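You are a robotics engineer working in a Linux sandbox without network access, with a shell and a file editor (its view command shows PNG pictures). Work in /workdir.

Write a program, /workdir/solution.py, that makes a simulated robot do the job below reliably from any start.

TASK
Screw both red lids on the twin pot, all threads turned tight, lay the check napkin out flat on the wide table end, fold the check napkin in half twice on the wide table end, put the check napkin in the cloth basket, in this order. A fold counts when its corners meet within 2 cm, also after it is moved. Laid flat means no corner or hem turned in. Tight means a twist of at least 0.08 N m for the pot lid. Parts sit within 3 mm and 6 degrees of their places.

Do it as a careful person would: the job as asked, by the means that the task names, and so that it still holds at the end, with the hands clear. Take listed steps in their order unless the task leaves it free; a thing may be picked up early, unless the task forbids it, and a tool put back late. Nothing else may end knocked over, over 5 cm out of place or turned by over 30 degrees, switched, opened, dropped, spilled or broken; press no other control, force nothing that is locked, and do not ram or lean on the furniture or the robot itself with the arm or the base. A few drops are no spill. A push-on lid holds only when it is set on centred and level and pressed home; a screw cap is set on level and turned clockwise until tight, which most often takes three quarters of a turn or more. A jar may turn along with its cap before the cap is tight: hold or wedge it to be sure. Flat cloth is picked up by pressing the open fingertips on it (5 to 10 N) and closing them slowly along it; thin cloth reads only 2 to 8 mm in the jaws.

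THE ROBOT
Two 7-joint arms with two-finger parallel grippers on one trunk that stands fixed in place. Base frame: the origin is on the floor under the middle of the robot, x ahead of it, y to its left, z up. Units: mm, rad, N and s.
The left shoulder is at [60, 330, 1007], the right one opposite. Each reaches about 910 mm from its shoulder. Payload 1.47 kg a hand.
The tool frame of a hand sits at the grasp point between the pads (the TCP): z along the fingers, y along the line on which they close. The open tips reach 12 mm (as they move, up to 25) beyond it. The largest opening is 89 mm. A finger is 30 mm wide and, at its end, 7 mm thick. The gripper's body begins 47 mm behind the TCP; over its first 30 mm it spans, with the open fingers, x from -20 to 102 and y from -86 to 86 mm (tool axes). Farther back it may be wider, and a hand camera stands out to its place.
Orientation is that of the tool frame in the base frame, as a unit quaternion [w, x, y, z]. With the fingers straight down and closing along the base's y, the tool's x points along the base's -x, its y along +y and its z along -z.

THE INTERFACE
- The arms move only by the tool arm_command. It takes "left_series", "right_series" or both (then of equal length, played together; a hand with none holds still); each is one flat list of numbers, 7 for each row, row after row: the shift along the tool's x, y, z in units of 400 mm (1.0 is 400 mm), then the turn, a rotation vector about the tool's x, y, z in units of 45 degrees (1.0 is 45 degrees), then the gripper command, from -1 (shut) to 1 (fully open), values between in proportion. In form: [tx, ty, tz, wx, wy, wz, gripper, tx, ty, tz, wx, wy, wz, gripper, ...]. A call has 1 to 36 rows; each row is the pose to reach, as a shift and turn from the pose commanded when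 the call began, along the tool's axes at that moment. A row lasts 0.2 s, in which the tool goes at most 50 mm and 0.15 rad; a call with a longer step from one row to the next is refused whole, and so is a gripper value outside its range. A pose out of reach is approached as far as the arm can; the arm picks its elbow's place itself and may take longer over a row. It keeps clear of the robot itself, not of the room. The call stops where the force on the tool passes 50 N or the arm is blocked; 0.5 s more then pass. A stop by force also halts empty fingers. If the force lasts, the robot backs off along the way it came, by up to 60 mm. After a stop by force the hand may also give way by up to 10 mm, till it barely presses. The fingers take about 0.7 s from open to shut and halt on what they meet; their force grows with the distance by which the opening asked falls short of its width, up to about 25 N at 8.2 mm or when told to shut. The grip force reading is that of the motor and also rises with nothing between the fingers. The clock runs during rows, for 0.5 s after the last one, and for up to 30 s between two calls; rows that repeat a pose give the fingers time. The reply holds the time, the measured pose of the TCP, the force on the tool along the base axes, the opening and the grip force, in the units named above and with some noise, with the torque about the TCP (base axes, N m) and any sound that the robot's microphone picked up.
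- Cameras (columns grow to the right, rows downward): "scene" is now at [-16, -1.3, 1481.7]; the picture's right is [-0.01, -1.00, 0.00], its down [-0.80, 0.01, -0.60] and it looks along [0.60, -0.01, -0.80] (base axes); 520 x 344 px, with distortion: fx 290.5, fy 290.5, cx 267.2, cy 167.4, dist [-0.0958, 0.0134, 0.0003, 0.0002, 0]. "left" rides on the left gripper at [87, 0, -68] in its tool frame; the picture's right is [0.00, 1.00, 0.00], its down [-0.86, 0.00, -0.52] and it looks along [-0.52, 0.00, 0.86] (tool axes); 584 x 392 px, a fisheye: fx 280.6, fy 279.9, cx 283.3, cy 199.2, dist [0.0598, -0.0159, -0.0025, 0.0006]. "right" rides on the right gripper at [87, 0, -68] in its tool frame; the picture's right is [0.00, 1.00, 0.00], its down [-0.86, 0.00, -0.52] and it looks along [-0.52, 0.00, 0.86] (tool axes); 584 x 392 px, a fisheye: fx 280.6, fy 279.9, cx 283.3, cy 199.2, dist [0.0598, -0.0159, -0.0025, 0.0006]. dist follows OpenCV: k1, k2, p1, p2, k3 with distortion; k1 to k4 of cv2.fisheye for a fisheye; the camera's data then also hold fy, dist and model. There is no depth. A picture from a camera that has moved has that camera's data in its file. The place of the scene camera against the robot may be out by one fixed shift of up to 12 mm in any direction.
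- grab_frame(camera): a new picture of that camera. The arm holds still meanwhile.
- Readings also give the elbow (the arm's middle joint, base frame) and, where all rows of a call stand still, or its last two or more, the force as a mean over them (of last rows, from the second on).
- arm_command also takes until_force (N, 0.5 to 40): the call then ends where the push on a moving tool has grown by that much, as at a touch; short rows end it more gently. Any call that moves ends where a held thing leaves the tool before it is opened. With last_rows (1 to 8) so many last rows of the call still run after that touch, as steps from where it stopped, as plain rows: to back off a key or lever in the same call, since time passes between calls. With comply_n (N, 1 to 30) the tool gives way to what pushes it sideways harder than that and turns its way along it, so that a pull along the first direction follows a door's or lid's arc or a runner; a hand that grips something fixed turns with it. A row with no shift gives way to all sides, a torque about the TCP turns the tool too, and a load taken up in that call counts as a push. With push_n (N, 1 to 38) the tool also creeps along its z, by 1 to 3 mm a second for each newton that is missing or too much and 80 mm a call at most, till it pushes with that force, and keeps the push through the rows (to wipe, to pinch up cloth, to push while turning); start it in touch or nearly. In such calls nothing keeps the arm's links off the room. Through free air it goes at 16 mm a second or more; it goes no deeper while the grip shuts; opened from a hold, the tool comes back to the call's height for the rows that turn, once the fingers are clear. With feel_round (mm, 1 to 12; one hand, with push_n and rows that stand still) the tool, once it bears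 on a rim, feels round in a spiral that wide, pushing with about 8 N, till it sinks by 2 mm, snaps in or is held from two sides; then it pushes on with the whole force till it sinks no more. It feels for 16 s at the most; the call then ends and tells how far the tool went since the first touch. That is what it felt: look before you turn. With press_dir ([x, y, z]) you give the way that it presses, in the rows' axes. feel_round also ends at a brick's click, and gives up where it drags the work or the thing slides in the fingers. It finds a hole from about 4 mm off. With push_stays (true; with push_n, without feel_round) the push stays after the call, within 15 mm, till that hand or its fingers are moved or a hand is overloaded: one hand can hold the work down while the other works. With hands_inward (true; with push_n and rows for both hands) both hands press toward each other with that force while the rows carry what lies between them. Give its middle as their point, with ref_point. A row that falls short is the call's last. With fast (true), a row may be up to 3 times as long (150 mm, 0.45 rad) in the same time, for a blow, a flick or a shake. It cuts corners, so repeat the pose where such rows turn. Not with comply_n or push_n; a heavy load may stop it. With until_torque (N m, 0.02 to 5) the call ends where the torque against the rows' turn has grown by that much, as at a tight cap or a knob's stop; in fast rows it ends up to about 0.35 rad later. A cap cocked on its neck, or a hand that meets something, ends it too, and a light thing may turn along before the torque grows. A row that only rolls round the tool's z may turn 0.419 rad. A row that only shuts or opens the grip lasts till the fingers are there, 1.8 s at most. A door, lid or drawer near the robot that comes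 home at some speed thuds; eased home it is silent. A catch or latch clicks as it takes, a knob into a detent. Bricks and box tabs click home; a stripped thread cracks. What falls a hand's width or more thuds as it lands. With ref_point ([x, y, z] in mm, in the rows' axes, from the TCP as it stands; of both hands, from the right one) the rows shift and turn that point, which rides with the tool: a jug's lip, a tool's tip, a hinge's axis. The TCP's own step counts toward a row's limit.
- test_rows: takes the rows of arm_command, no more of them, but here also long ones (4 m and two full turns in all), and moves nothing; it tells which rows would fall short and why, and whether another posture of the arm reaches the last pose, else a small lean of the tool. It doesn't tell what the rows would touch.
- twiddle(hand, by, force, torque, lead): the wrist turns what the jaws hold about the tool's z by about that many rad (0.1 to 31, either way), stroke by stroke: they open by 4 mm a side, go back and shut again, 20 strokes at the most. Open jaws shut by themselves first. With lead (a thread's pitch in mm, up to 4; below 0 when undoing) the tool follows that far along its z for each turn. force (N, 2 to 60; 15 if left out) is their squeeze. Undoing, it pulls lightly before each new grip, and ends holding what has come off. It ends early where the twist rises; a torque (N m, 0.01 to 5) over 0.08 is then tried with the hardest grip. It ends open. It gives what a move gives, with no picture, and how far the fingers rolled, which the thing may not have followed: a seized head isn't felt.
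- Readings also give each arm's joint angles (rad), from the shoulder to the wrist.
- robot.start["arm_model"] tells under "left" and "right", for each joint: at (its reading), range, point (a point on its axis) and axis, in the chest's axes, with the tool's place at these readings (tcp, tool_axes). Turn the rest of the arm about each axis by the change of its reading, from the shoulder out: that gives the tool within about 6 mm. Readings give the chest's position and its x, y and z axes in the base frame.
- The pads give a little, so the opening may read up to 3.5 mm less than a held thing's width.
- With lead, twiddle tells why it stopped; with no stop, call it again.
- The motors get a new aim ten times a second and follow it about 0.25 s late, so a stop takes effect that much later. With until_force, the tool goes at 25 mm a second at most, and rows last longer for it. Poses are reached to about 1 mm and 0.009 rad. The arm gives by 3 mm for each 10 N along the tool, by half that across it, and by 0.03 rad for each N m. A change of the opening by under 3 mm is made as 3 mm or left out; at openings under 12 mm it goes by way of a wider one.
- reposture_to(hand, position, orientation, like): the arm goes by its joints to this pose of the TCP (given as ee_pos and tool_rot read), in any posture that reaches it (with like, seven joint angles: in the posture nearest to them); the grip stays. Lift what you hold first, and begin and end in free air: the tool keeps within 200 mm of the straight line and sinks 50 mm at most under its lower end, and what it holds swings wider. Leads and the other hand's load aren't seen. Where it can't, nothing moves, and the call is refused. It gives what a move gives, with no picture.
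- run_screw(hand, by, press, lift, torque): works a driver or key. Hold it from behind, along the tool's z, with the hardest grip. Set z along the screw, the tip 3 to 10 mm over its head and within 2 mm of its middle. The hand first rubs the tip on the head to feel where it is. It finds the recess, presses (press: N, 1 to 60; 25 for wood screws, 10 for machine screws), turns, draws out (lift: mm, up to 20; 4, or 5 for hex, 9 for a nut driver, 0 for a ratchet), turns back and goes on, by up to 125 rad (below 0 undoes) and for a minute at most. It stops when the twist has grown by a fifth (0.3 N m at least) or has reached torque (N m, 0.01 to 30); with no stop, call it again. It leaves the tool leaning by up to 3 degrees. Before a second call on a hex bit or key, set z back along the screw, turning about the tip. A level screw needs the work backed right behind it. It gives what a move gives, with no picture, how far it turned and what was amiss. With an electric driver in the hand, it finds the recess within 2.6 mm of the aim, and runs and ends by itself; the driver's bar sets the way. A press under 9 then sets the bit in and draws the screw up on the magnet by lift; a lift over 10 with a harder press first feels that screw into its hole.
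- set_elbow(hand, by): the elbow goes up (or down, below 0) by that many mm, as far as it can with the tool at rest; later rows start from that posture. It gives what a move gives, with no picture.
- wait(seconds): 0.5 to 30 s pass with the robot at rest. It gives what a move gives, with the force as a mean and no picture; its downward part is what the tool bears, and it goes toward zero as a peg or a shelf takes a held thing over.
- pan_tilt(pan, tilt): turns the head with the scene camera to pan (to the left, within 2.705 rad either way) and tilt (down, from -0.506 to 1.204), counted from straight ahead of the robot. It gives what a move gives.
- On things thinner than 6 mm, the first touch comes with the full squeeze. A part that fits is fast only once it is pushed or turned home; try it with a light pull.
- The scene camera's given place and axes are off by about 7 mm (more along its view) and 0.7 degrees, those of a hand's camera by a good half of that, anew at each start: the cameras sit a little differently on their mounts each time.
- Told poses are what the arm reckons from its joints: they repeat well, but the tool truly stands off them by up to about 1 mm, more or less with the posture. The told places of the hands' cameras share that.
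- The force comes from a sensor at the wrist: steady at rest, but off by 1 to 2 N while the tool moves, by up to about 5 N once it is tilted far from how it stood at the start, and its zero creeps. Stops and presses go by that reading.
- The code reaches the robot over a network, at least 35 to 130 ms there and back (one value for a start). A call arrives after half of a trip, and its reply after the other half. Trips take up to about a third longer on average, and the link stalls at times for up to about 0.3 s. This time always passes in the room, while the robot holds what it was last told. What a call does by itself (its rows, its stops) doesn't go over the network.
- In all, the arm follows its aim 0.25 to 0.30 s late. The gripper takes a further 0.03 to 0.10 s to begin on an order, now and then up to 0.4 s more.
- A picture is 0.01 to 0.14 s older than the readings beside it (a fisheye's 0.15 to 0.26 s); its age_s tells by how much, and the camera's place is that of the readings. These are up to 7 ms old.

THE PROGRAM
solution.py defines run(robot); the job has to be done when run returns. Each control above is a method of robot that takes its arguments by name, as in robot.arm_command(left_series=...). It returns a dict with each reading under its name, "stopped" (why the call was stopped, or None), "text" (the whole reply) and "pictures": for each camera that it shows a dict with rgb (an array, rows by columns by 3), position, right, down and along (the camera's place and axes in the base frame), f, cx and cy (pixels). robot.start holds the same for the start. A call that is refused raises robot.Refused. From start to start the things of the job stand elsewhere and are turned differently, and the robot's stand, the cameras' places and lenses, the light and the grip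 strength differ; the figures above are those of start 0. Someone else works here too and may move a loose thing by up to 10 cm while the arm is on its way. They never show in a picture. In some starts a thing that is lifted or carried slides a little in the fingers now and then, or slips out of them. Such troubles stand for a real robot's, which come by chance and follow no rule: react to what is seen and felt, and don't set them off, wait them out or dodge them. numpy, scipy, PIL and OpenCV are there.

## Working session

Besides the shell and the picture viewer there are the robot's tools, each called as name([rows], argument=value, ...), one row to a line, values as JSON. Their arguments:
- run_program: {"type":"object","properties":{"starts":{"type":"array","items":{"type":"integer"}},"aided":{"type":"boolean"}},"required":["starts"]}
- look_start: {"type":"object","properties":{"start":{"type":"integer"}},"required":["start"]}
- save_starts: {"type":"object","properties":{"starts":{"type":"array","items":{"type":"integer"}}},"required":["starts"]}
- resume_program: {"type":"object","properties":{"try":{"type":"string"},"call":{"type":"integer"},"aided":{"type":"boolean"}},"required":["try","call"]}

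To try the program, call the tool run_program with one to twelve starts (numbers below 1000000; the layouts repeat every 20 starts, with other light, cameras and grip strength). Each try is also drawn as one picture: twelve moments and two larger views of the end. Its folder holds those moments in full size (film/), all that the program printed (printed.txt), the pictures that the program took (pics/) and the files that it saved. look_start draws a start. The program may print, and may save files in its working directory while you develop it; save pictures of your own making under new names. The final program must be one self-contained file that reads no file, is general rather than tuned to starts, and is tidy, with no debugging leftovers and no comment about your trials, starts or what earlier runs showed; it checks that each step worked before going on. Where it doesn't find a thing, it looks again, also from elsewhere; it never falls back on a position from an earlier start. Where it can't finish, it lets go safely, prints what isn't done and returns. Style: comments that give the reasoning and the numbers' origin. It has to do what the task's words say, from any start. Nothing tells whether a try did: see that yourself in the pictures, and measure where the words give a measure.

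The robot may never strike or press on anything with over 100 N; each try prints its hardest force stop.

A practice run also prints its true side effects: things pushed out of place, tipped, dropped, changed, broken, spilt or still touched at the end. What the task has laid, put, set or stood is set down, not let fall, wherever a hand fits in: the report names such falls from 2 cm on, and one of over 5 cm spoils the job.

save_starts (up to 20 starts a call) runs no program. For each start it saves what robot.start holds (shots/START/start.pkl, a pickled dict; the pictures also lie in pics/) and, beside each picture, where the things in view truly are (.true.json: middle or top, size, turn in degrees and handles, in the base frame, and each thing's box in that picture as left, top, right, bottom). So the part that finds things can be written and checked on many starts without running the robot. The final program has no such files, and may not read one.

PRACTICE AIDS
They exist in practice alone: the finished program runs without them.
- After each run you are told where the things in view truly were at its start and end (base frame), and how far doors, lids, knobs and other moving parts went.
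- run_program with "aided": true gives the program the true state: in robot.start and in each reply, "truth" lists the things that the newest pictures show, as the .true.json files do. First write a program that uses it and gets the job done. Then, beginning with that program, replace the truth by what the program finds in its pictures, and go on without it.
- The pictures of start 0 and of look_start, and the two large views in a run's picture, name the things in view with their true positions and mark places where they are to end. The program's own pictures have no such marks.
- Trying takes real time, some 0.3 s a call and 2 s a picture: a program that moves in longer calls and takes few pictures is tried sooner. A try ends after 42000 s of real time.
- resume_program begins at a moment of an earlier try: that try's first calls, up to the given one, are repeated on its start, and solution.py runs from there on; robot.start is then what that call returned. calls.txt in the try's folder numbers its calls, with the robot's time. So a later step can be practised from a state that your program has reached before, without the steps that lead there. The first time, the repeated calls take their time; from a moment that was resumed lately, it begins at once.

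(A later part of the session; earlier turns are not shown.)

```bash
cd /workdir; cat src/10_head.py src/20_camera.py src/30_body.py
```

```text
"""Screw the lids on the twin pot, then spread, fold and put away the check napkin.

Lengths are mm, angles degrees unless named otherwise; places are in the base frame.
"""
from contextlib import suppress
from copy import copy
from dataclasses import dataclass, replace
from itertools import combinations, permutations

import cv2
import numpy as np
from scipy import ndimage
from scipy.optimize import least_squares
from scipy.spatial.transform import Rotation

# Sizes of the furniture and the things, as measured. Their places are always looked for.
TABLE_Z = 720.0                    # height of the table top
TABLE_DEPTH = 360.0                # of the wide table end, front to back
TRAY_FLOOR, TRAY_HEIGHT = 4.0, 12.0
LID_RADIUS, LID_HEIGHT = 29.0, 14.0
RIM_RADIUS = 24.4                  # middle of the thin rim of a pot's neck
RIM_Z = TABLE_Z + TRAY_FLOOR + 70.0
NECK_SPACING = 82.0
BASKET_SIZE, BASKET_HEIGHT, BASKET_FLOOR = np.array([260.0, 200.0]), 35.0, 4.0
LONG, SHORT = 410.0, 273.0         # the napkin's hems
CHECK = 27.3                       # its pattern's period
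DIAGONAL = float(np.hypot(LONG, SHORT))

# The robot.
SIDE = {"left": 1, "right": -1}    # sign of y on that hand's side
OTHER = {"left": "right", "right": "left"}
OPEN = 89.0
TIP = 25.0                         # shut fingertips lie this far past the TCP
FINGER_WIDTH, FINGER_THICKNESS = 30.0, 7.0


class Setback(Exception):
    """A step did not work; the caller looks again and retries."""


def unit(vector):
    vector = np.asarray(vector, float)
    return vector / np.linalg.norm(vector)


def heading(angle):
    """Level unit vector(s) at that angle from the base's x."""
    angle = np.radians(angle)
    return np.stack([np.cos(angle), np.sin(angle)], -1)


def bearing(vector):
    return float(np.degrees(np.arctan2(vector[1], vector[0])))


def across(vector):
    """The level vector a quarter turn to the left."""
    return np.array([-vector[1], vector[0]])


def distance(a, b):
    return float(np.linalg.norm(np.subtract(a, b)))


def above(place, height):
    """The point that high over the table top."""
    return np.array([place[0], place[1], TABLE_Z + height])


# ---------------------------------------------------------------- cameras

# A hand camera's nominal mount in the tool frame: its place, and its right, down and along.
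MOUNT_PLACE = np.array([87.0, 0.0, -68.0])
MOUNT_PITCH = 31.2
MOUNT_AXES = Rotation.from_euler("y", -MOUNT_PITCH, degrees=True).apply([[0, 1, 0], [-1, 0, 0], [0, 0, 1]])


class View:
    """A picture with its lens and the camera's place."""

    def __init__(self, picture, place=None, axes=None):
        self.rgb = picture["rgb"]
        self.place = np.array(picture["position"] if place is None else place, float)
        self.axes = np.array([picture[k] for k in ("right", "down", "along")] if axes is None else axes, float)
        self.focal = np.array([picture["f"], picture.get("fy", picture["f"])])
        self.centre = np.array([picture["cx"], picture["cy"]])
        self.dist = np.array(picture["dist"], float)
        self.fisheye = picture["model"] == "fisheye"
        # Pixels that show the room. The fisheye goes dark 310 px from its centre.
        rows, columns = np.indices(self.rgb.shape[:2])
        self.clear = (np.hypot(columns - self.centre[0], rows - self.centre[1]) < 310).astype(np.uint8)

    def project(self, points):
        x, y, z = np.moveaxis((np.asarray(points, float) - self.place) @ self.axes.T, -1, 0)
        k = self.dist
        if self.fisheye:
            radius = np.hypot(x, y) + 1e-9
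            angle = np.arctan2(radius, z)
            scale = angle * np.polyval([k[3], k[2], k[1], k[0], 1], angle ** 2) / radius
            u, v = x * scale, y * scale
        else:
            x, y = x / np.maximum(z, 1e-3), y / np.maximum(z, 1e-3)
            r2 = x * x + y * y
            scale = np.polyval([k[4], k[1], k[0], 1], r2)
            u = x * scale + 2 * k[2] * x * y + k[3] * (r2 + 2 * x * x)
            v = y * scale + 2 * k[3] * x * y + k[2] * (r2 + 2 * y * y)
        return np.stack([u, v], -1) * self.focal + self.centre

    def sample(self, points):
        """Colours at a 2-D array of points, and whether each of them is in sight."""
        pixels = np.clip(self.project(points), -1e4, 1e4).astype(np.float32)
        rgb = cv2.remap(self.rgb.astype(np.float32), pixels, None, cv2.INTER_LINEAR)
        return rgb, cv2.remap(self.clear, pixels, None, cv2.INTER_NEAREST) > 0

    def onto(self, points, z):
        """Where the sight lines through these points meet the level z."""
        rays = np.asarray(points, float) - self.place
        return (self.place + rays * (z - self.place[2]) / rays[..., 2:])[..., :2]

    def turned(self, axes):
        """The same view in other axes, given as rows."""
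        view = copy(self)
        view.place, view.axes = axes @ self.place, self.axes @ axes.T
        return view


def wall_axes(toward):
    """Up, left and back: in these axes a sheet that hangs across that direction lies level."""
    return np.array([[0, 0, 1], [*across(toward), 0], [*-toward, 0]])


class Plan:
    """A view redrawn from straight above, true to scale for things on the level z."""

    def __init__(self, view, centre, half, z, cell=1.0):
        self.view, self.z, self.cell = view, z, cell
        half = np.broadcast_to(half, 2)
        self.origin = np.asarray(centre[:2], float) - half
        self.xy = self.origin + cell * np.moveaxis(np.indices((2 * half / cell).astype(int) + 1), 0, -1)
        self.rgb, self.seen = view.sample(np.dstack([self.xy, np.full(self.xy.shape[:2], z)]))
        # Log ratios to green depend little on light and shade, and a camera's cast shifts them
        # by under 0.08. (redness, blueness): table (1.0, 0.1), tray (-0.7, -0.4), basket
        # (0.2, -0.4), napkin from white (0, -0.1) to yellow (0.15, -0.9). The 4 tames dark noise.
        logs = np.log(cv2.GaussianBlur(self.rgb, (0, 0), 0.8) + 4)
        self.redness, self.blueness = logs[..., 0] - logs[..., 1], logs[..., 2] - logs[..., 1]

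    def index(self, places):
        return (np.asarray(places, float) - self.origin) / self.cell

    def at(self, layer, places):
        """A layer's values at these places; zero off the plan."""
        return ndimage.map_coordinates(layer.astype(np.float32), np.moveaxis(self.index(places), -1, 0), order=1)

    def inside(self, polygon):
        """Mask of the convex hull of these places."""
        mask = np.zeros(self.seen.shape, np.uint8)
        hull = cv2.convexHull(np.round(self.index(polygon)[:, ::-1]).astype(np.int32))
        return cv2.fillConvexPoly(mask, hull, 1) > 0

    def disc(self, diameter):
        size = 2 * int(diameter / self.cell / 2) + 1
        return cv2.getStructuringElement(cv2.MORPH_ELLIPSE, (size, size))

    def opened(self, mask, diameter):
        return cv2.morphologyEx(mask.astype(np.uint8), cv2.MORPH_OPEN, self.disc(diameter)) > 0

    def closed(self, mask, diameter):
        return cv2.morphologyEx(mask.astype(np.uint8), cv2.MORPH_CLOSE, self.disc(diameter)) > 0

    def grown(self, mask, by):
        return cv2.dilate(mask.astype(np.uint8), self.disc(2 * by)) > 0

    def shrunk(self, mask, by):
        return ~self.grown(~mask, by)

    def mean(self, layer, weight, sigma):
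        """A layer's local mean over the masked or weighted cells."""
        total, count = (cv2.GaussianBlur((weight * part).astype(np.float32), (0, 0), sigma / self.cell)
                        for part in (layer, 1))
        return total / (count + 1e-9)

    def area(self, mask):
        return float(mask.sum()) * self.cell ** 2


def best_patch(mask, weight=None):
    """The connected part of a mask that holds the most weight (or area)."""
    labels, count = ndimage.label(mask)
    if not count:
        return mask
    return labels == 1 + np.argmax(ndimage.sum(mask if weight is None else weight, labels, range(1, count + 1)))


def mounted_view(picture, error):
    """A hand camera's view in the tool frame; error is its mount's shift (mm) and turn (rad)."""
    return View(picture, MOUNT_PLACE + error[:3], Rotation.from_rotvec(error[3:]).apply(MOUNT_AXES))


def finger_outline(opening):
    """Points on the open fingers' silhouette, the edges' directions and a point inside (tool frame).

    The four edges of a finger: its end, the end and the rear side of its pad, and its back."""
    face = opening / 2 + 1.3       # the pad's rounded border lies this far behind its face
    edges = [((15, face + 2, 11), (15, face + 5, 11), 4),
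             ((12, face + 0.25, 12), (-10, face + 0.25, 12), 10),
             ((-15, face - 0.15, 8), (-15, face - 0.15, -14), 10),
             ((15, face + 7.5, 10), (15, face + 7.5, -1), 7)]
    rows = [np.array([point, unit(np.subtract(end, start)), (0, face + 2, 0)]) * [1, side, 1]
            for side in (1, -1) for start, end, count in edges for point in np.linspace(start, end, count)]
    return np.moveaxis(np.array(rows), 1, 0)


def find_finger_edges(picture, opening, error, search):
    """Where the fingers' outline shows in a picture: pixels, outward normals and which are good."""
    view = mounted_view(picture, error)
    points, directions, inner = finger_outline(opening)
    pixels = view.project(points)
    normals = (view.project(points + directions) - pixels)[:, ::-1] * [1, -1]
    normals /= np.linalg.norm(normals, axis=1, keepdims=True)
    normals *= np.sign(((pixels - view.project(inner)) * normals).sum(1))[:, None]
    # The fingers are dark and grey; everything behind them is brighter or more colourful.
    rgb = view.rgb.astype(np.float32)
    vivid = ndimage.gaussian_filter(np.sqrt(2 * rgb.max(2) - rgb.min(2)), 0.7)

    def read(where):
        return ndimage.map_coordinates(vivid, [where[..., 1], where[..., 0]], order=1, mode="nearest")

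    shifts = np.moveaxis(np.indices((2 * search + 1,) * 2) - search, 0, -1).reshape(-1, 1, 2)
    for finger in (points[:, 1] > 0, points[:, 1] < 0):
        tried, out = pixels[finger] + shifts, normals[finger]
        score = np.clip(read(tried + 1.5 * out) - read(tried - 1.5 * out), -1, 2)
        score -= 0.15 * np.clip(read(tried - 3 * out) - 8, 0, 9)
        pixels[finger] = tried[score.sum(1).argmax()]
    offsets = np.arange(-3, 3.01, 0.1)
    lines = pixels[:, None] + offsets[:, None] * normals[:, None]
    rise = read(lines + 0.8 * normals[:, None]) ** 2 - read(lines - 0.8 * normals[:, None]) ** 2
    best = rise.argmax(1)
    good = (rise.max(1) > 12) & (best > 0) & (best < len(offsets) - 1)
    return lines[np.arange(len(best)), best], normals, good


def mount_error(picture, opening):
    """How a hand camera really sits, from its own open fingers, and what share of their outline fits.

    Mounts are off by some 4 mm and 0.4 degrees (the weak priors), too much for a lid on its neck."""
    error, points = np.zeros(6), finger_outline(opening)[0]
    for search in (24, 0):
        pixels, normals, good = find_finger_edges(picture, opening, error, search)

        def misfit(guess):
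            gaps = ((mounted_view(picture, guess).project(points) - pixels) * normals).sum(1)
            return np.concatenate([good * gaps, guess[:3] / 4, guess[3:] / 0.005])

        error = least_squares(misfit, error, loss="cauchy", f_scale=0.5 + search / 8,
                              x_scale=[1, 1, 1, 0.005, 0.005, 0.005]).x
    return error, np.mean(good & (np.abs(misfit(error)[:len(good)]) < 0.7))

# ---------------------------------------------------------------- the arms

FINGERS_DOWN = Rotation.from_euler("y", 180, degrees=True)
ROW_SHIFT, ROW_TURN, ROW_ROLL, CALL_ROWS = 45.0, 7.8, 22.0, 36    # a little under the interface's limits
WRIST_BEHIND, WRIST_ASIDE = 247.0, 76.0    # the wrist's centre from the TCP, by the arm model
WRIST_REACH = 625.0                        # the straight arm has 649; the rest keeps the elbow bent


@dataclass(frozen=True)
class Pose:
    """Where a hand's fingertips are, and how it is turned and opened.

    At yaw 180 the jaws close along y and the camera is on the far side; the last joint allows
    about 175 degrees either way of the arm's bearing plus 180, so yaw isn't wrapped. lean is a
    level vector: how many degrees the fingers point that way off straight down."""
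    tip: np.ndarray
    yaw: float = 180.0
    lean: tuple = (0.0, 0.0)
    opening: float = 0.0

    @property
    def rotation(self):
        swing = Rotation.from_rotvec([self.lean[1], -self.lean[0], 0], degrees=True)
        return swing * Rotation.from_euler("z", self.yaw, degrees=True) * FINGERS_DOWN

    @property
    def tcp(self):
        return self.tip - self.rotation.apply([0, 0, TIP])

    def shifted(self, by):
        return replace(self, tip=self.tip + by)

    def toward(self, goal, share):
        def mix(a, b):
            return np.add(a, share * np.subtract(b, a))
        return Pose(mix(self.tip, goal.tip), float(mix(self.yaw, goal.yaw)), mix(self.lean, goal.lean),
                    float(mix(self.opening, goal.opening)))


def drawn_back(opening):
    """By how much open fingertips fall short of TIP: they swing on links of 55 mm."""
    return 55 - np.sqrt(55 ** 2 - (opening / 2 - 9) ** 2)


def shoulder(hand):
    return np.array([60.0, 330.0 * SIDE[hand], 1007.0])


def parked(hand):
    """To the side, out of the other hand's and the head's way."""
    return Pose(above((350, 440 * SIDE[hand]), 240), opening=OPEN)


def arm_bearing(hand, place):
    return bearing(np.subtract(place[:2], shoulder(hand)[:2]))


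def within_reach(hand, pose):
    along = pose.rotation.apply([0, 0, 1])
    offset = pose.tcp - WRIST_BEHIND * along - shoulder(hand)
    aside = np.linalg.norm(np.cross(offset, along)) - WRIST_ASIDE
    return np.hypot(offset @ along, aside) <= WRIST_REACH


def leaning(hand, pose, direction=None):
    """The pose, leant along direction (else away from the shoulder) just enough to be reached."""
    direction = heading(arm_bearing(hand, pose.tip)) if direction is None else np.asarray(direction)
    for extra in range(0, 66, 2):
        leant = replace(pose, lean=np.add(pose.lean, extra * direction))
        if within_reach(hand, leant):
            return leant
    raise Setback("out of the arm's reach")


def jaw_yaw(closing, near):
    """Of the yaws at which the jaws close along that level vector, the one next to near."""
    yaw = bearing(closing) - 90
    return yaw + 180 * round((near - yaw) / 180)


class Body:
    """The robot in terms of fingertip poses, with its latest readings."""

    def __init__(self, robot):
        self.robot = robot
        self.readings = dict(robot.start)
        self.asked = {hand: min(self.opening(hand), OPEN) for hand in SIDE}
        self.mount = {hand: np.zeros(6) for hand in SIDE}
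        self.mount_fit = {hand: 0.0 for hand in SIDE}
        for hand in SIDE:
            if hand in robot.start["pictures"]:
                self.calibrate(hand, robot.start["pictures"][hand])

    def opening(self, hand):
        return self.readings[hand + "_opening"]

    def force(self, hand):
        return np.array(self.readings[hand + "_ft_force"])

    def twist(self, hand):
        """Torque that resists a clockwise turn about the vertical, N m."""
        return self.readings[hand + "_ft_torque"][2]

    def pose(self, hand):
        w, *xyz = self.readings[hand + "_tool_rot"]
        rotation = Rotation.from_quat([*xyz, w])
        along = rotation.apply([0, 0, 1])
        level = max(np.hypot(*along[:2]), 1e-9)
        lean = along[:2] / level * np.degrees(np.arctan2(level, -along[2]))
        tip = np.array(self.readings[hand + "_ee_pos"]) + TIP * along
        yaw = np.degrees((Pose(tip, 0.0, lean).rotation.inv() * rotation).as_rotvec() @ [0, 0, -1])
        # The last joint tells which full turn the yaw is in.
        rough = arm_bearing(hand, tip) + 180 + SIDE[hand] * np.degrees(self.readings[hand + "_joint angles"][6])
        return Pose(tip, yaw + 360 * round((rough - yaw) / 360), lean, self.asked[hand])

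    def move(self, paths, step=ROW_SHIFT, rows=1, rest=0, **options):
        """Take each hand through its list of poses, in step with the other.

        A leg has at least rows rows of at most step mm; rest rows then stand still. Returns whether
        a stop asked for in options came; any other stop is a Setback."""
        last = {hand: self.pose(hand) for hand in paths}
        series = {hand: [] for hand in paths}
        for leg in zip(*paths.values()):
            goals = dict(zip(paths, leg))
            count = max(rows, *(self.rows_needed(last[hand], goals[hand], step) for hand in paths))
            for hand in paths:
                series[hand] += [last[hand].toward(goals[hand], (i + 1) / count) for i in range(count)]
            last = goals
        for hand in paths:
            series[hand] += [last[hand]] * rest
        for first in range(0, len(next(iter(series.values()))), CALL_ROWS):
            parts = {hand: poses[first:first + CALL_ROWS] for hand, poses in series.items()}
            stopped = self.send(parts, options)
            if stopped and "asked" in stopped:
                return True
            if stopped:
                raise Setback(stopped)
        return False

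    @staticmethod
    def rows_needed(start, goal, step):
        shift, tilt = distance(start.tip, goal.tip), distance(start.lean, goal.lean)
        only_rolls = shift == 0 and tilt == 0
        turn = (abs(goal.yaw - start.yaw) + tilt) / (ROW_ROLL if only_rolls else ROW_TURN)
        return int(np.ceil(max(shift / step, turn)))

    def send(self, series, options):
        """One call of arm_command, its rows counted from where the tools stand."""
        arguments = {}
        for hand, poses in series.items():
            start = self.pose(hand)
            back = start.rotation.inv()
            rows = [[*back.apply(pose.tcp - start.tcp) / 400, *(back * pose.rotation).as_rotvec() / (np.pi / 4),
                     np.clip(2 * pose.opening / OPEN - 1, -1, 1)] for pose in poses]
            arguments[hand + "_series"] = np.round(rows, 6).ravel().tolist()
        try:
            reply = self.robot.arm_command(**arguments, **options)
        except self.robot.Refused as refusal:
            raise Setback(str(refusal)) from refusal
        self.readings.update(reply)
        self.asked.update({hand: poses[-1].opening for hand, poses in series.items()})
        if "out of reach" in reply["text"] and not reply["stopped"] and any(
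                distance(self.pose(hand).tip, poses[-1].tip) > 12 for hand, poses in series.items()):
            for hand in series:
                self.straighten(hand)
            return "the arm fell short"
        return reply["stopped"]

    def go(self, hand, *poses, **how):
        return self.move({hand: poses}, **how)

    def grip(self, hands, opening, **how):
        """Change the opening where the hands stand."""
        self.move({hand: [replace(self.pose(hand), opening=opening)] for hand in hands}, **how)

    def way_to(self, hand, goal):
        """Straight up from the table first, then on to the goal."""
        pose = self.pose(hand)
        return [leaning(hand, replace(pose, tip=above(pose.tip, max(pose.tip[2] - TABLE_Z, 110)))), goal]

    def park(self, *hands):
        paths = {hand: self.way_to(hand, parked(hand)) for hand in hands
                 if distance(self.pose(hand).tip, parked(hand).tip) > 20 or self.opening(hand) < OPEN - 2}
        if paths:
            self.move(paths)
        for hand in hands:
            self.straighten(hand)

    def straighten(self, hand):
        """Bring the elbow back over the line from shoulder to hand; the hand must be in free air.

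        Row by row the elbow wanders sideways, till the first joint would meet its end."""
        joints, pose = self.readings[hand + "_joint angles"], self.pose(hand)
        if abs(joints[2]) > 0.7:
            turn = arm_bearing(hand, pose.tip)
            first, last = SIDE[hand] * np.radians([-turn, pose.yaw - turn - 180])
            with suppress(self.robot.Refused):
                self.readings.update(self.robot.reposture_to(
                    hand=hand, position=self.readings[hand + "_ee_pos"], orientation=self.readings[hand + "_tool_rot"],
                    like=[float(first), 0.2, 0.0, joints[3], 0.0, 1.2, float(last)]))

    def picture(self, camera):
        return self.robot.grab_frame(camera=camera)["pictures"][camera]

    def calibrate(self, hand, picture):
        """Keep the best fit of the camera's mount; a finger before a dark ground fits badly."""
        if self.mount_fit[hand] < 0.9 and self.opening(hand) > OPEN - 2:
            error, fit = mount_error(picture, self.opening(hand))
            if fit > max(self.mount_fit[hand], 0.5):
                self.mount[hand], self.mount_fit[hand] = error, fit

    def look(self, hand):
        """The hand camera's view, placed by the calibrated mount, with the fingers masked out."""
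        picture = self.picture(hand)
        self.calibrate(hand, picture)
        local = mounted_view(picture, self.mount[hand])
        tool = View(picture).axes.T @ MOUNT_AXES
        view = View(picture, self.readings[hand + "_ee_pos"] + tool @ local.place, local.axes @ tool.T)
        half = self.opening(hand) / 2
        end = TIP + 1 - drawn_back(2 * half)
        for side in (1, -1):
            corners = [(x, side * (half + y), z) for x in (-18, 18)
                       for y, z in ((-1, end), (11, end), (17, end - 16), (-1, -45), (50, -45))]
            cv2.fillConvexPoly(view.clear, cv2.convexHull(local.project(corners).astype(np.int32)), 0)
        return view

    def viewpoint(self, hand, target, height, yaw=180.0, lean=0.0):
        """A pose whose camera is that high over the target and has it in the picture's clear part.

        The fingers hide what lies over 11 degrees below the optical axis, so the target goes 12 above."""
        for extra in range(0, 60, 4):
            pose = Pose(np.zeros(3), yaw, lean * -heading(yaw) + extra * heading(arm_bearing(hand, target)), OPEN)
            sight = pose.rotation.apply(Rotation.from_euler("y", 12 - MOUNT_PITCH, degrees=True).apply([0, 0, 1]))
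            camera = target + sight * height / sight[2]
            pose = pose.shifted(camera - pose.tcp - pose.rotation.apply(MOUNT_PLACE))
            if within_reach(hand, pose):
                return pose
        raise Setback("no viewpoint within reach")

    def look_at(self, hand, target, height, yaw=180.0, lean=0.0, alone=False):
        """A view of the target from a viewpoint; if alone, the other hand parks meanwhile."""
        paths = {hand: self.way_to(hand, self.viewpoint(hand, target, height, yaw, lean))}
        if alone:
            paths[OTHER[hand]] = self.way_to(OTHER[hand], parked(OTHER[hand]))
        # Two rows of rest: the arm lags 0.3 s and the picture another 0.25 s.
        self.move(paths, rest=2)
        view = self.look(hand)
        for moved in paths:
            self.straighten(moved)
        return view
```

```bash
cd /workdir; cat src/35_survey.py src/40_lidvision.py src/45_lids.py
```

```text
# ---------------------------------------------------------------- seeing the table

def pale(plan):
    """Cells of the napkin's or the basket's colours: neither red, green, blue nor black."""
    return plan.seen & (np.abs(plan.redness - 0.07) < 0.3) & (plan.blueness < 0.12) & (plan.rgb[..., 1] > 28)


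def cloth_mask(plan):
    """The cells that show the napkin; none if it isn't in view."""
    light = pale(plan)
    inner = plan.shrunk(light, 3)
    # The checks swing the blueness by 0.05 to 0.2 (root mean square), the basket's weave by under 0.02.
    swing = plan.mean(plan.blueness, inner, 2) - plan.mean(plan.blueness, inner, 10)
    yellow = inner & (plan.blueness < -0.45) & (swing < -0.04) & (plan.mean(swing ** 2, inner, 10) > 0.06 ** 2)
    if plan.area(yellow) < 300:
        return np.zeros_like(light)
    # The napkin's white and yellow share one tint, and the basket's is 0.09 redder. The blurred
    # border with the table is redder too, so it is taken back in afterward.
    tint = plan.redness + 0.16 * plan.blueness
    own = light & (plan.mean(tint, light, 1.5) < np.median(tint[yellow]) + 0.045)
    # No part of the napkin is farther than a check and a half from yellow, unlike floor and robot.
    own = plan.opened(own & plan.grown(yellow, 22), 5)
    return ndimage.binary_fill_holes(best_patch(plan.closed(light & plan.grown(own, 3), 4), yellow))


def footprint(plan, mask, height):
    """The outline on the table of an upright thing that high, from its silhouette in a plan."""
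    low = cv2.convexHull(plan.xy[mask].astype(np.float32))[:, 0]
    high = plan.view.onto(np.column_stack([low, np.full(len(low), plan.z)]), plan.z + height)
    _, shared = cv2.intersectConvexConvex(low, high.astype(np.float32))
    return (low if shared is None else shared[:, 0]).astype(float)


def basket_cells(plan):
    return pale(plan) & (plan.blueness < -0.22) & ~plan.grown(cloth_mask(plan), 6)


def tray_cells(plan, within):
    green = plan.opened(within & plan.seen & (plan.redness < -0.3) & (plan.blueness < -0.1), 4)
    return green & best_patch(plan.closed(green, 90))    # the pot, 72 wide, splits the tray in two


def depth_in(outline, place):
    """How far inside an outline a place lies; negative outside."""
    return cv2.pointPolygonTest(np.float32(outline), tuple(map(float, place)), True)


class Layout:
    """What stands where on the table: the tray toward the right hand, the basket toward the left."""

    def __init__(self):
        self.front = None                  # x of the table's front edge
        self.tray = self.basket = None     # footprints
        self.pot = []                      # the middles of its necks

    def survey(self, view, centre, half):
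        plan = Plan(view, centre, half, TABLE_Z, 2.0)
        wood = plan.opened(plan.seen & (plan.redness > 0.6), 12)
        if plan.area(wood) < 200 * 200:
            raise Setback("the table is not in view")
        # The lower third of the columns' first wood: fingers or cloth hide the edge in some of them.
        front = float(np.percentile(plan.xy[wood.argmax(0), 0, 0][wood.any(0)], 35))
        top = plan.inside(plan.xy[wood]) & (np.abs(plan.xy[..., 0] - front - TABLE_DEPTH / 2) < TABLE_DEPTH / 2 + 15)
        green = tray_cells(plan, top)
        tan = best_patch(plan.opened(top & basket_cells(plan), 24))
        if plan.area(green) < 70 * 70 or plan.area(tan) < 100 * 100:
            raise Setback("the tray or the basket is not in view")
        self.front = front
        self.tray, self.basket = footprint(plan, green, TRAY_HEIGHT), footprint(plan, tan, BASKET_HEIGHT)

    @property
    def gap(self):
        return self.basket[:, 1].min() - self.tray[:, 1].max()

    def spot(self, behind, aside=0.0):
        """The place that far behind the front edge and to the left of the gap's middle."""
        return np.array([self.front + behind, self.tray[:, 1].max() + self.gap / 2 + aside])

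    def has_room(self, pose):
        """Whether a hand can come down there: on the table, off the walls of tray and basket, off the pot."""
        def box(xs, y, z):
            return np.array([(pose.tip + pose.rotation.apply([xs[i], side * y, z]))[:2]
                             for i, side in ((0, 1), (0, -1), (1, -1), (1, 1))])

        fingers = box((-15, 15), pose.opening / 2 + 9, 0)
        # The knuckles and the camera begin 72 mm up, a little lower than the pot's lids.
        housing = box((-22, 104), pose.opening / 2 + 44, -72)
        depths = np.array([[depth_in(outline, point) for point in fingers] for outline in (self.tray, self.basket)])
        return (fingers[:, 0].min() > self.front - 4 and ((depths.max(1) < -3) | (depths.min(1) > 14)).all()
                and all(depth_in(housing, neck) < -LID_RADIUS - 5 for neck in self.pot))

# ---------------------------------------------------------------- seeing the pot and the lids

LID_YAW = 270.0        # the jaws close along the tray, and the camera is on the left
LID_OPENING = 72.0
LID_GRIP = 1.5         # the fingertips end this far above the lid's lower edge


def lid_red(rgb):
    """High on a lid's top; lower on the dark red table, the lid's ribbed side and all else."""
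    return rgb[..., 0] - 0.7 * rgb[..., 1]


def ring_layers(plan, layer, radius, sectors=24):
    """For every cell as a centre, the layer's values at that radius in each direction."""
    layer = cv2.GaussianBlur(layer.astype(np.float32), (0, 0), 0.8 / plan.cell)
    return np.array([cv2.warpAffine(layer, np.float32([[1, 0, -step[1]], [0, 1, -step[0]]]), layer.shape[::-1])
                     for step in heading(np.arange(sectors) * 360 / sectors) * radius / plan.cell])


def peaks(plan, score, least, apart):
    """Places of the score's maxima that reach least, best first."""
    score, found = score.copy(), []
    while score.max() >= least:
        found.append(plan.xy[np.unravel_index(score.argmax(), score.shape)])
        score[np.linalg.norm(plan.xy - found[-1], axis=-1) < apart] = -np.inf
    return found


def fit_circle(view, centre, z, radius, response):
    """Centre and radius of a level circle near the given one.

    response turns the colours along each spoke (0.2 mm apart) into a peak on the circle."""
    spokes = heading(np.arange(0, 360, 4))
    centre = np.array(centre[:2], float)
    for window in (3.0, 1.6):
        radii = radius + np.arange(-25, 26) * 0.2
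        places = centre + radii[:, None] * spokes[:, None]
        rgb, seen = view.sample(np.dstack([places, np.full(places.shape[:2], z)]))
        strength = np.where(np.abs(radii - radius) <= window, response(rgb), -np.inf)
        good = seen.all(1) & (strength.max(1) > 0.25 * np.median(strength.max(1)))
        if good.mean() < 0.4:
            raise Setback("a round outline is hidden")
        hits = places[np.arange(len(spokes)), strength.argmax(1)][good]
        fit = least_squares(lambda c: np.linalg.norm(hits - c[:2], axis=1) - c[2], [*centre, radius],
                            loss="cauchy", f_scale=0.25).x
        centre, radius = fit[:2], fit[2]
    return centre, radius


def find_lids(view, centre, half, z, doubt=np.inf):
    """Middles of the lids' tops that lie about on the level z; within doubt of it, z is trusted."""
    plan = Plan(view, centre, half, z)
    red = lid_red(plan.rgb)
    # A lid is an evenly red disc whose colour falls off in nearly every direction.
    inner = ring_layers(plan, red, LID_RADIUS - 4)
    outer = ring_layers(plan, np.where(plan.seen, red, 0), LID_RADIUS + 4)
    score = np.percentile(inner - outer, 20, axis=0)
    score[(np.percentile(inner, 15, axis=0) < 50) | (plan.redness < 0.35)] = 0
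    lids = []
    for guess in peaks(plan, score, 14, 1.8 * LID_RADIUS):
        middle, radius = fit_circle(view, guess, z, LID_RADIUS,
                                    lambda rgb: -ndimage.gaussian_filter1d(lid_red(rgb), 3, axis=1, order=1))
        # A top off the level z looks too large or small; scaling it back finds its true level.
        level = view.place[2] + (z - view.place[2]) * (LID_RADIUS - 0.2) / radius
        if abs(level - z) < 18:
            level = z if abs(level - z) < doubt else level
            lids.append(np.array([*view.onto([*middle, z], level), level]))
    return lids


def find_necks(view, centre, half):
    """Middles of the pots' open necks."""
    plan = Plan(view, centre, half, RIM_Z)
    # The rim is a thin lavender ring, lighter than the wall on either side, round a filling.
    blue = plan.rgb[..., 2]
    lavender = (plan.blueness > 0.15) & (np.abs(plan.redness) < 0.3)
    ridge = blue - cv2.GaussianBlur(blue, (0, 0), 2.5)
    score = np.clip(ring_layers(plan, ridge, RIM_RADIUS, 36), -10, 10).mean(0)
    score[(ring_layers(plan, lavender, RIM_RADIUS - 0.5).mean(0) < 0.6) | (plan.redness > 0.55)
          | (ring_layers(plan, lavender, 8, 8).mean(0) > 0.6)] = 0
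    return [fit_circle(view, guess, RIM_Z, RIM_RADIUS,
                       lambda rgb: -ndimage.gaussian_filter1d(rgb[..., 2], 4, axis=1, order=2))[0]
            for guess in peaks(plan, score, 3, 2 * RIM_RADIUS)]


def lid_edge(view, pose):
    """How far toward the camera the held lid's lower edge lies from its place in a centred grip."""
    toward, shifts = -heading(pose.yaw), np.arange(-12, 12.1, 0.2)
    places = pose.tip[:2] + LID_RADIUS * heading(bearing(toward) + np.arange(-30, 31, 3))[:, None] + shifts[:, None] * toward
    rgb = view.sample(np.dstack([places, np.full(places.shape[:2], pose.tip[2] - LID_GRIP)]))[0] + 4
    # The edge is seen against the tray or the pot, neither of which is red.
    redness = np.clip(np.log(rgb[..., 0] / rgb[..., 1]), 0.3, 1.1).mean(0)
    return float(shifts[ndimage.gaussian_filter1d(redness, 3, order=1).argmin()])


class Tray:
    """The tray with the pot and the loose lids, as one view shows them."""

    def __init__(self, view, centre, layout):
        self.plan = Plan(view, centre, 240, TABLE_Z + TRAY_FLOOR, 2.0)
        self.green = tray_cells(self.plan, np.abs(self.plan.xy[..., 0] - layout.spot(TABLE_DEPTH / 2)[0]) < TABLE_DEPTH / 2)
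        if self.plan.area(self.green) < 70 * 70:
            raise Setback("the tray is not in view")
        self.outline = footprint(self.plan, self.green, TRAY_HEIGHT)
        self.middle = self.plan.xy[self.plan.inside(self.outline)].mean(0)
        # Each neck is open, or it has a lid whose top is some 4 mm above the rim.
        sites = [(place, False) for place in find_necks(view, self.middle, 190)]
        sites += [(lid[:2], True) for lid in find_lids(view, self.middle, 190, RIM_Z + 5)]
        pairs = [pair for pair in combinations(sites, 2) if abs(distance(pair[0][0], pair[1][0]) - NECK_SPACING) < 9]
        if not pairs:
            raise Setback("the pot is not in view")
        self.open = [place for place, capped in pairs[0] if not capped]
        self.capped = [place for place, capped in pairs[0] if capped]
        self.lids = [lid[:2] for lid in find_lids(view, self.middle, 240, TABLE_Z + TRAY_FLOOR + LID_HEIGHT)]

    def floor(self, place):
        return TRAY_FLOOR if depth_in(self.outline, place) > 0 else 0.0

    def grip_yaw(self, lid):
        """The yaw that keeps the open fingers clear of the tray's wall, the other lid and the pot."""
        others = [(place, LID_RADIUS) for place in self.lids if distance(place, lid) > LID_RADIUS]
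        others += [(place, 50.0) for place in self.open + self.capped]    # the knuckles pass the pot's walls

        def room(yaw):
            points = [lid + side * (LID_OPENING / 2 + 4) * heading(yaw + 90) + width * heading(yaw)
                      for side in (1, -1) for width in (-15, 0, 15)]
            gaps = [distance(point, place) - radius for point in points for place, radius in others]
            return min(10, *gaps, *(abs(depth_in(self.outline, point) - 2) - 2 for point in points)) - abs(yaw - LID_YAW) / 100

        return float(max(range(180, 331, 5), key=room))

    def free_place(self, lid):
        """The roomiest place on the tray once that lid is lifted."""
        free = self.green | (np.linalg.norm(self.plan.xy - lid, axis=-1) < LID_RADIUS + 12) & self.plan.inside(self.outline)
        room = ndimage.distance_transform_edt(self.plan.closed(free, 10))
        return self.plan.xy[np.unravel_index(room.argmax(), room.shape)]


# ---------------------------------------------------------------- screwing the lids on

LID_HAND = "right"
HOVER = RIM_Z + 17     # fingertips and a held lid pass over the pot and a lid on it
SEATED = RIM_Z - 7     # a lid's lower edge where its thread takes; a turn then draws it 3.3 mm down
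PUSH = 9               # N; the pot's friction on the tray then holds some 0.4 N m
TIGHT = 0.17           # N m, over twice what is asked; a running thread takes 0.03


def look_aside(body, place, pose, offset):
    """A view of that place, hovering so far aside that neither fingers nor a held lid hide it.

    Lids and necks are seen at the same yaw and slant, so the camera's errors cancel between them."""
    body.go(LID_HAND, replace(pose, tip=np.array([*place + offset * heading(pose.yaw), HOVER])), step=30, rest=2)
    return body.look(LID_HAND)


def home_in(body, place, pose, offset, find):
    """The exact place of what find sees nearest to that place, following it if it has been moved."""
    for _ in range(3):
        found = find(look_aside(body, place, pose, offset), place)
        if not found:
            break
        nearest = min(found, key=lambda thing: distance(thing[:2], place))
        if distance(nearest[:2], place) < 6:
            return nearest
        place = nearest[:2]
    raise Setback("a lid or a neck is not where it was seen")


def grip_lid(body, place, yaw, bottom, doubt):
    """Take hold of the lid near that place whose lower edge is about on the level bottom."""
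    pose = Pose(np.zeros(3), yaw, opening=LID_OPENING)
    *lid, top = home_in(body, place, pose, 35, lambda view, near: find_lids(view, near, 70, bottom + LID_HEIGHT, doubt))
    body.go(LID_HAND, replace(pose, tip=np.array([*lid, HOVER])), rest=1)
    if body.go(LID_HAND, replace(pose, tip=np.array([*lid, top - LID_HEIGHT + LID_GRIP])), step=5, until_force=8):
        raise Setback("a finger landed on something")
    body.grip([LID_HAND], 0)
    if abs(body.opening(LID_HAND) - 2 * LID_RADIUS) > 4:
        raise Setback("the lid is not in the fingers")


def leave_lid(body):
    body.grip([LID_HAND], max(LID_OPENING - 4, body.opening(LID_HAND)), rest=1)
    pose = body.pose(LID_HAND)
    body.go(LID_HAND, replace(pose, tip=np.array([*pose.tip[:2], max(HOVER, pose.tip[2])])), step=25)


def set_back(body, place):
    """Set the held lid down on the tray, where it comes to lie level again."""
    pose = body.pose(LID_HAND)
    body.go(LID_HAND, *(replace(pose, tip=np.array([*spot, HOVER])) for spot in (pose.tip[:2], place)), step=20)
    body.go(LID_HAND, replace(pose, tip=above(place, TRAY_FLOOR - 1)), step=5, until_force=4)


def turn(body, by, pace=10, **how):
    """Turn the lid clockwise, pace degrees a row, while pressing it down."""
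    pose = body.pose(LID_HAND)
    return body.go(LID_HAND, replace(pose, yaw=pose.yaw - by), rows=int(np.ceil(abs(by) / pace)), **{"push_n": PUSH, **how})


def seated(body):
    return body.pose(LID_HAND).tip[2] - LID_GRIP < SEATED + 2.5


def start_thread(body):
    """With the lid touching the neck, see that it drops over the rim and runs freely."""
    if not seated(body):
        turn(body, -30, push_n=5)
    if not seated(body):
        body.go(LID_HAND, body.pose(LID_HAND), rows=4, push_n=8, feel_round=6)
    yaw = body.pose(LID_HAND).yaw
    if not seated(body) or turn(body, 90, until_torque=0.1):
        turn(body, body.pose(LID_HAND).yaw - yaw - 20, push_n=3)
        raise Setback("the lid doesn't take the thread")


def fetch_lid(body, tray, lid, neck):
    """Bring a loose lid onto an open neck and start its thread; failing that, set it back on the tray."""
    grip_lid(body, lid, tray.grip_yaw(lid), TABLE_Z + tray.floor(lid), doubt=6)
    pose = body.pose(LID_HAND)
    pose = Pose(pose.tip, pose.yaw)
    try:
        body.go(LID_HAND, replace(pose, tip=np.array([*pose.tip[:2], HOVER])), step=20)
        neck = home_in(body, neck, pose, 52, lambda view, near: find_necks(view, near, 150))
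        if abs(lid_edge(look_aside(body, neck, pose, 0), body.pose(LID_HAND))) > 2.5:
            raise Setback("the lid has slid in the fingers")
        body.go(LID_HAND, replace(pose, tip=np.array([*neck, SEATED - 3])), step=3, until_force=4)
        start_thread(body)
    except Setback:
        if abs(body.opening(LID_HAND) - 2 * LID_RADIUS) < 8:
            set_back(body, tray.free_place(lid))
        raise


def wrist_room(body):
    """How many degrees the wrist can still turn clockwise, of the 335 it has."""
    pose = body.pose(LID_HAND)
    return pose.yaw - arm_bearing(LID_HAND, pose.tip) - 10


def regrip(body):
    """Take the lid anew with the wrist wound back."""
    held = body.pose(LID_HAND)
    # The push has bent the arm; it is eased first, or the open fingers would sink.
    body.go(LID_HAND, held.shifted([0, 0, 4]), replace(held.shifted([0, 0, 6]), opening=LID_OPENING - 4), rest=2)
    body.go(LID_HAND, Pose(held.tip, held.yaw, opening=LID_OPENING - 4))
    body.go(LID_HAND, replace(body.pose(LID_HAND), yaw=held.yaw + 240))
    body.grip([LID_HAND], 0)


def tighten(body):
    """Turn the held lid till the wrist feels it tight; the thread has about one turn."""
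    for _ in range(5):
        if wrist_room(body) < 90:
            regrip(body)
        if turn(body, wrist_room(body) - 48, until_torque=0.05):
            # The seat takes 0.005 N m more for each degree, and then comes a hard stop.
            for _ in range(16):
                turn(body, 3, 1.5)
                if body.twist(LID_HAND) >= TIGHT:
                    if not seated(body):
                        raise Setback("the lid is cocked")
                    return
    raise Setback("the lid doesn't get tight")


def see_tray(body, layout, attempt):
    """The tray from above; from another side and from higher up on later attempts."""
    centre = layout.tray.mean(0)
    yaw, height = ((LID_YAW, 280), (180, 330), (100, 300))[attempt % 3]
    return Tray(body.look_at(LID_HAND, above(centre, 30), height, yaw, lean=8), centre, layout)


def screw_lids(body, layout):
    """Go on till both necks show a lid that has been felt tight."""
    tight, setbacks = [], 0
    while setbacks < 8:
        try:
            tray = see_tray(body, layout, setbacks)
            layout.tray, layout.pot = tray.outline, tray.open + tray.capped
            loose = [lid for lid in tray.capped if all(distance(lid, done) > 15 for done in tight)]
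            if loose:
                grip_lid(body, loose[0], LID_YAW, SEATED, doubt=0)
            elif not tray.open:
                return
            elif tray.lids:
                # Each lid goes on the neck on its own side of the tray.
                fetch_lid(body, tray, *(min(places, key=lambda place: place[1]) for places in (tray.lids, tray.open)))
            else:
                raise Setback("a lid is not in view")
            tighten(body)
            tight.append(body.pose(LID_HAND).tip[:2])
        except Setback as setback:
            print("lids:", setback)
            setbacks += 1
        leave_lid(body)
    raise Setback("too many setbacks")
```

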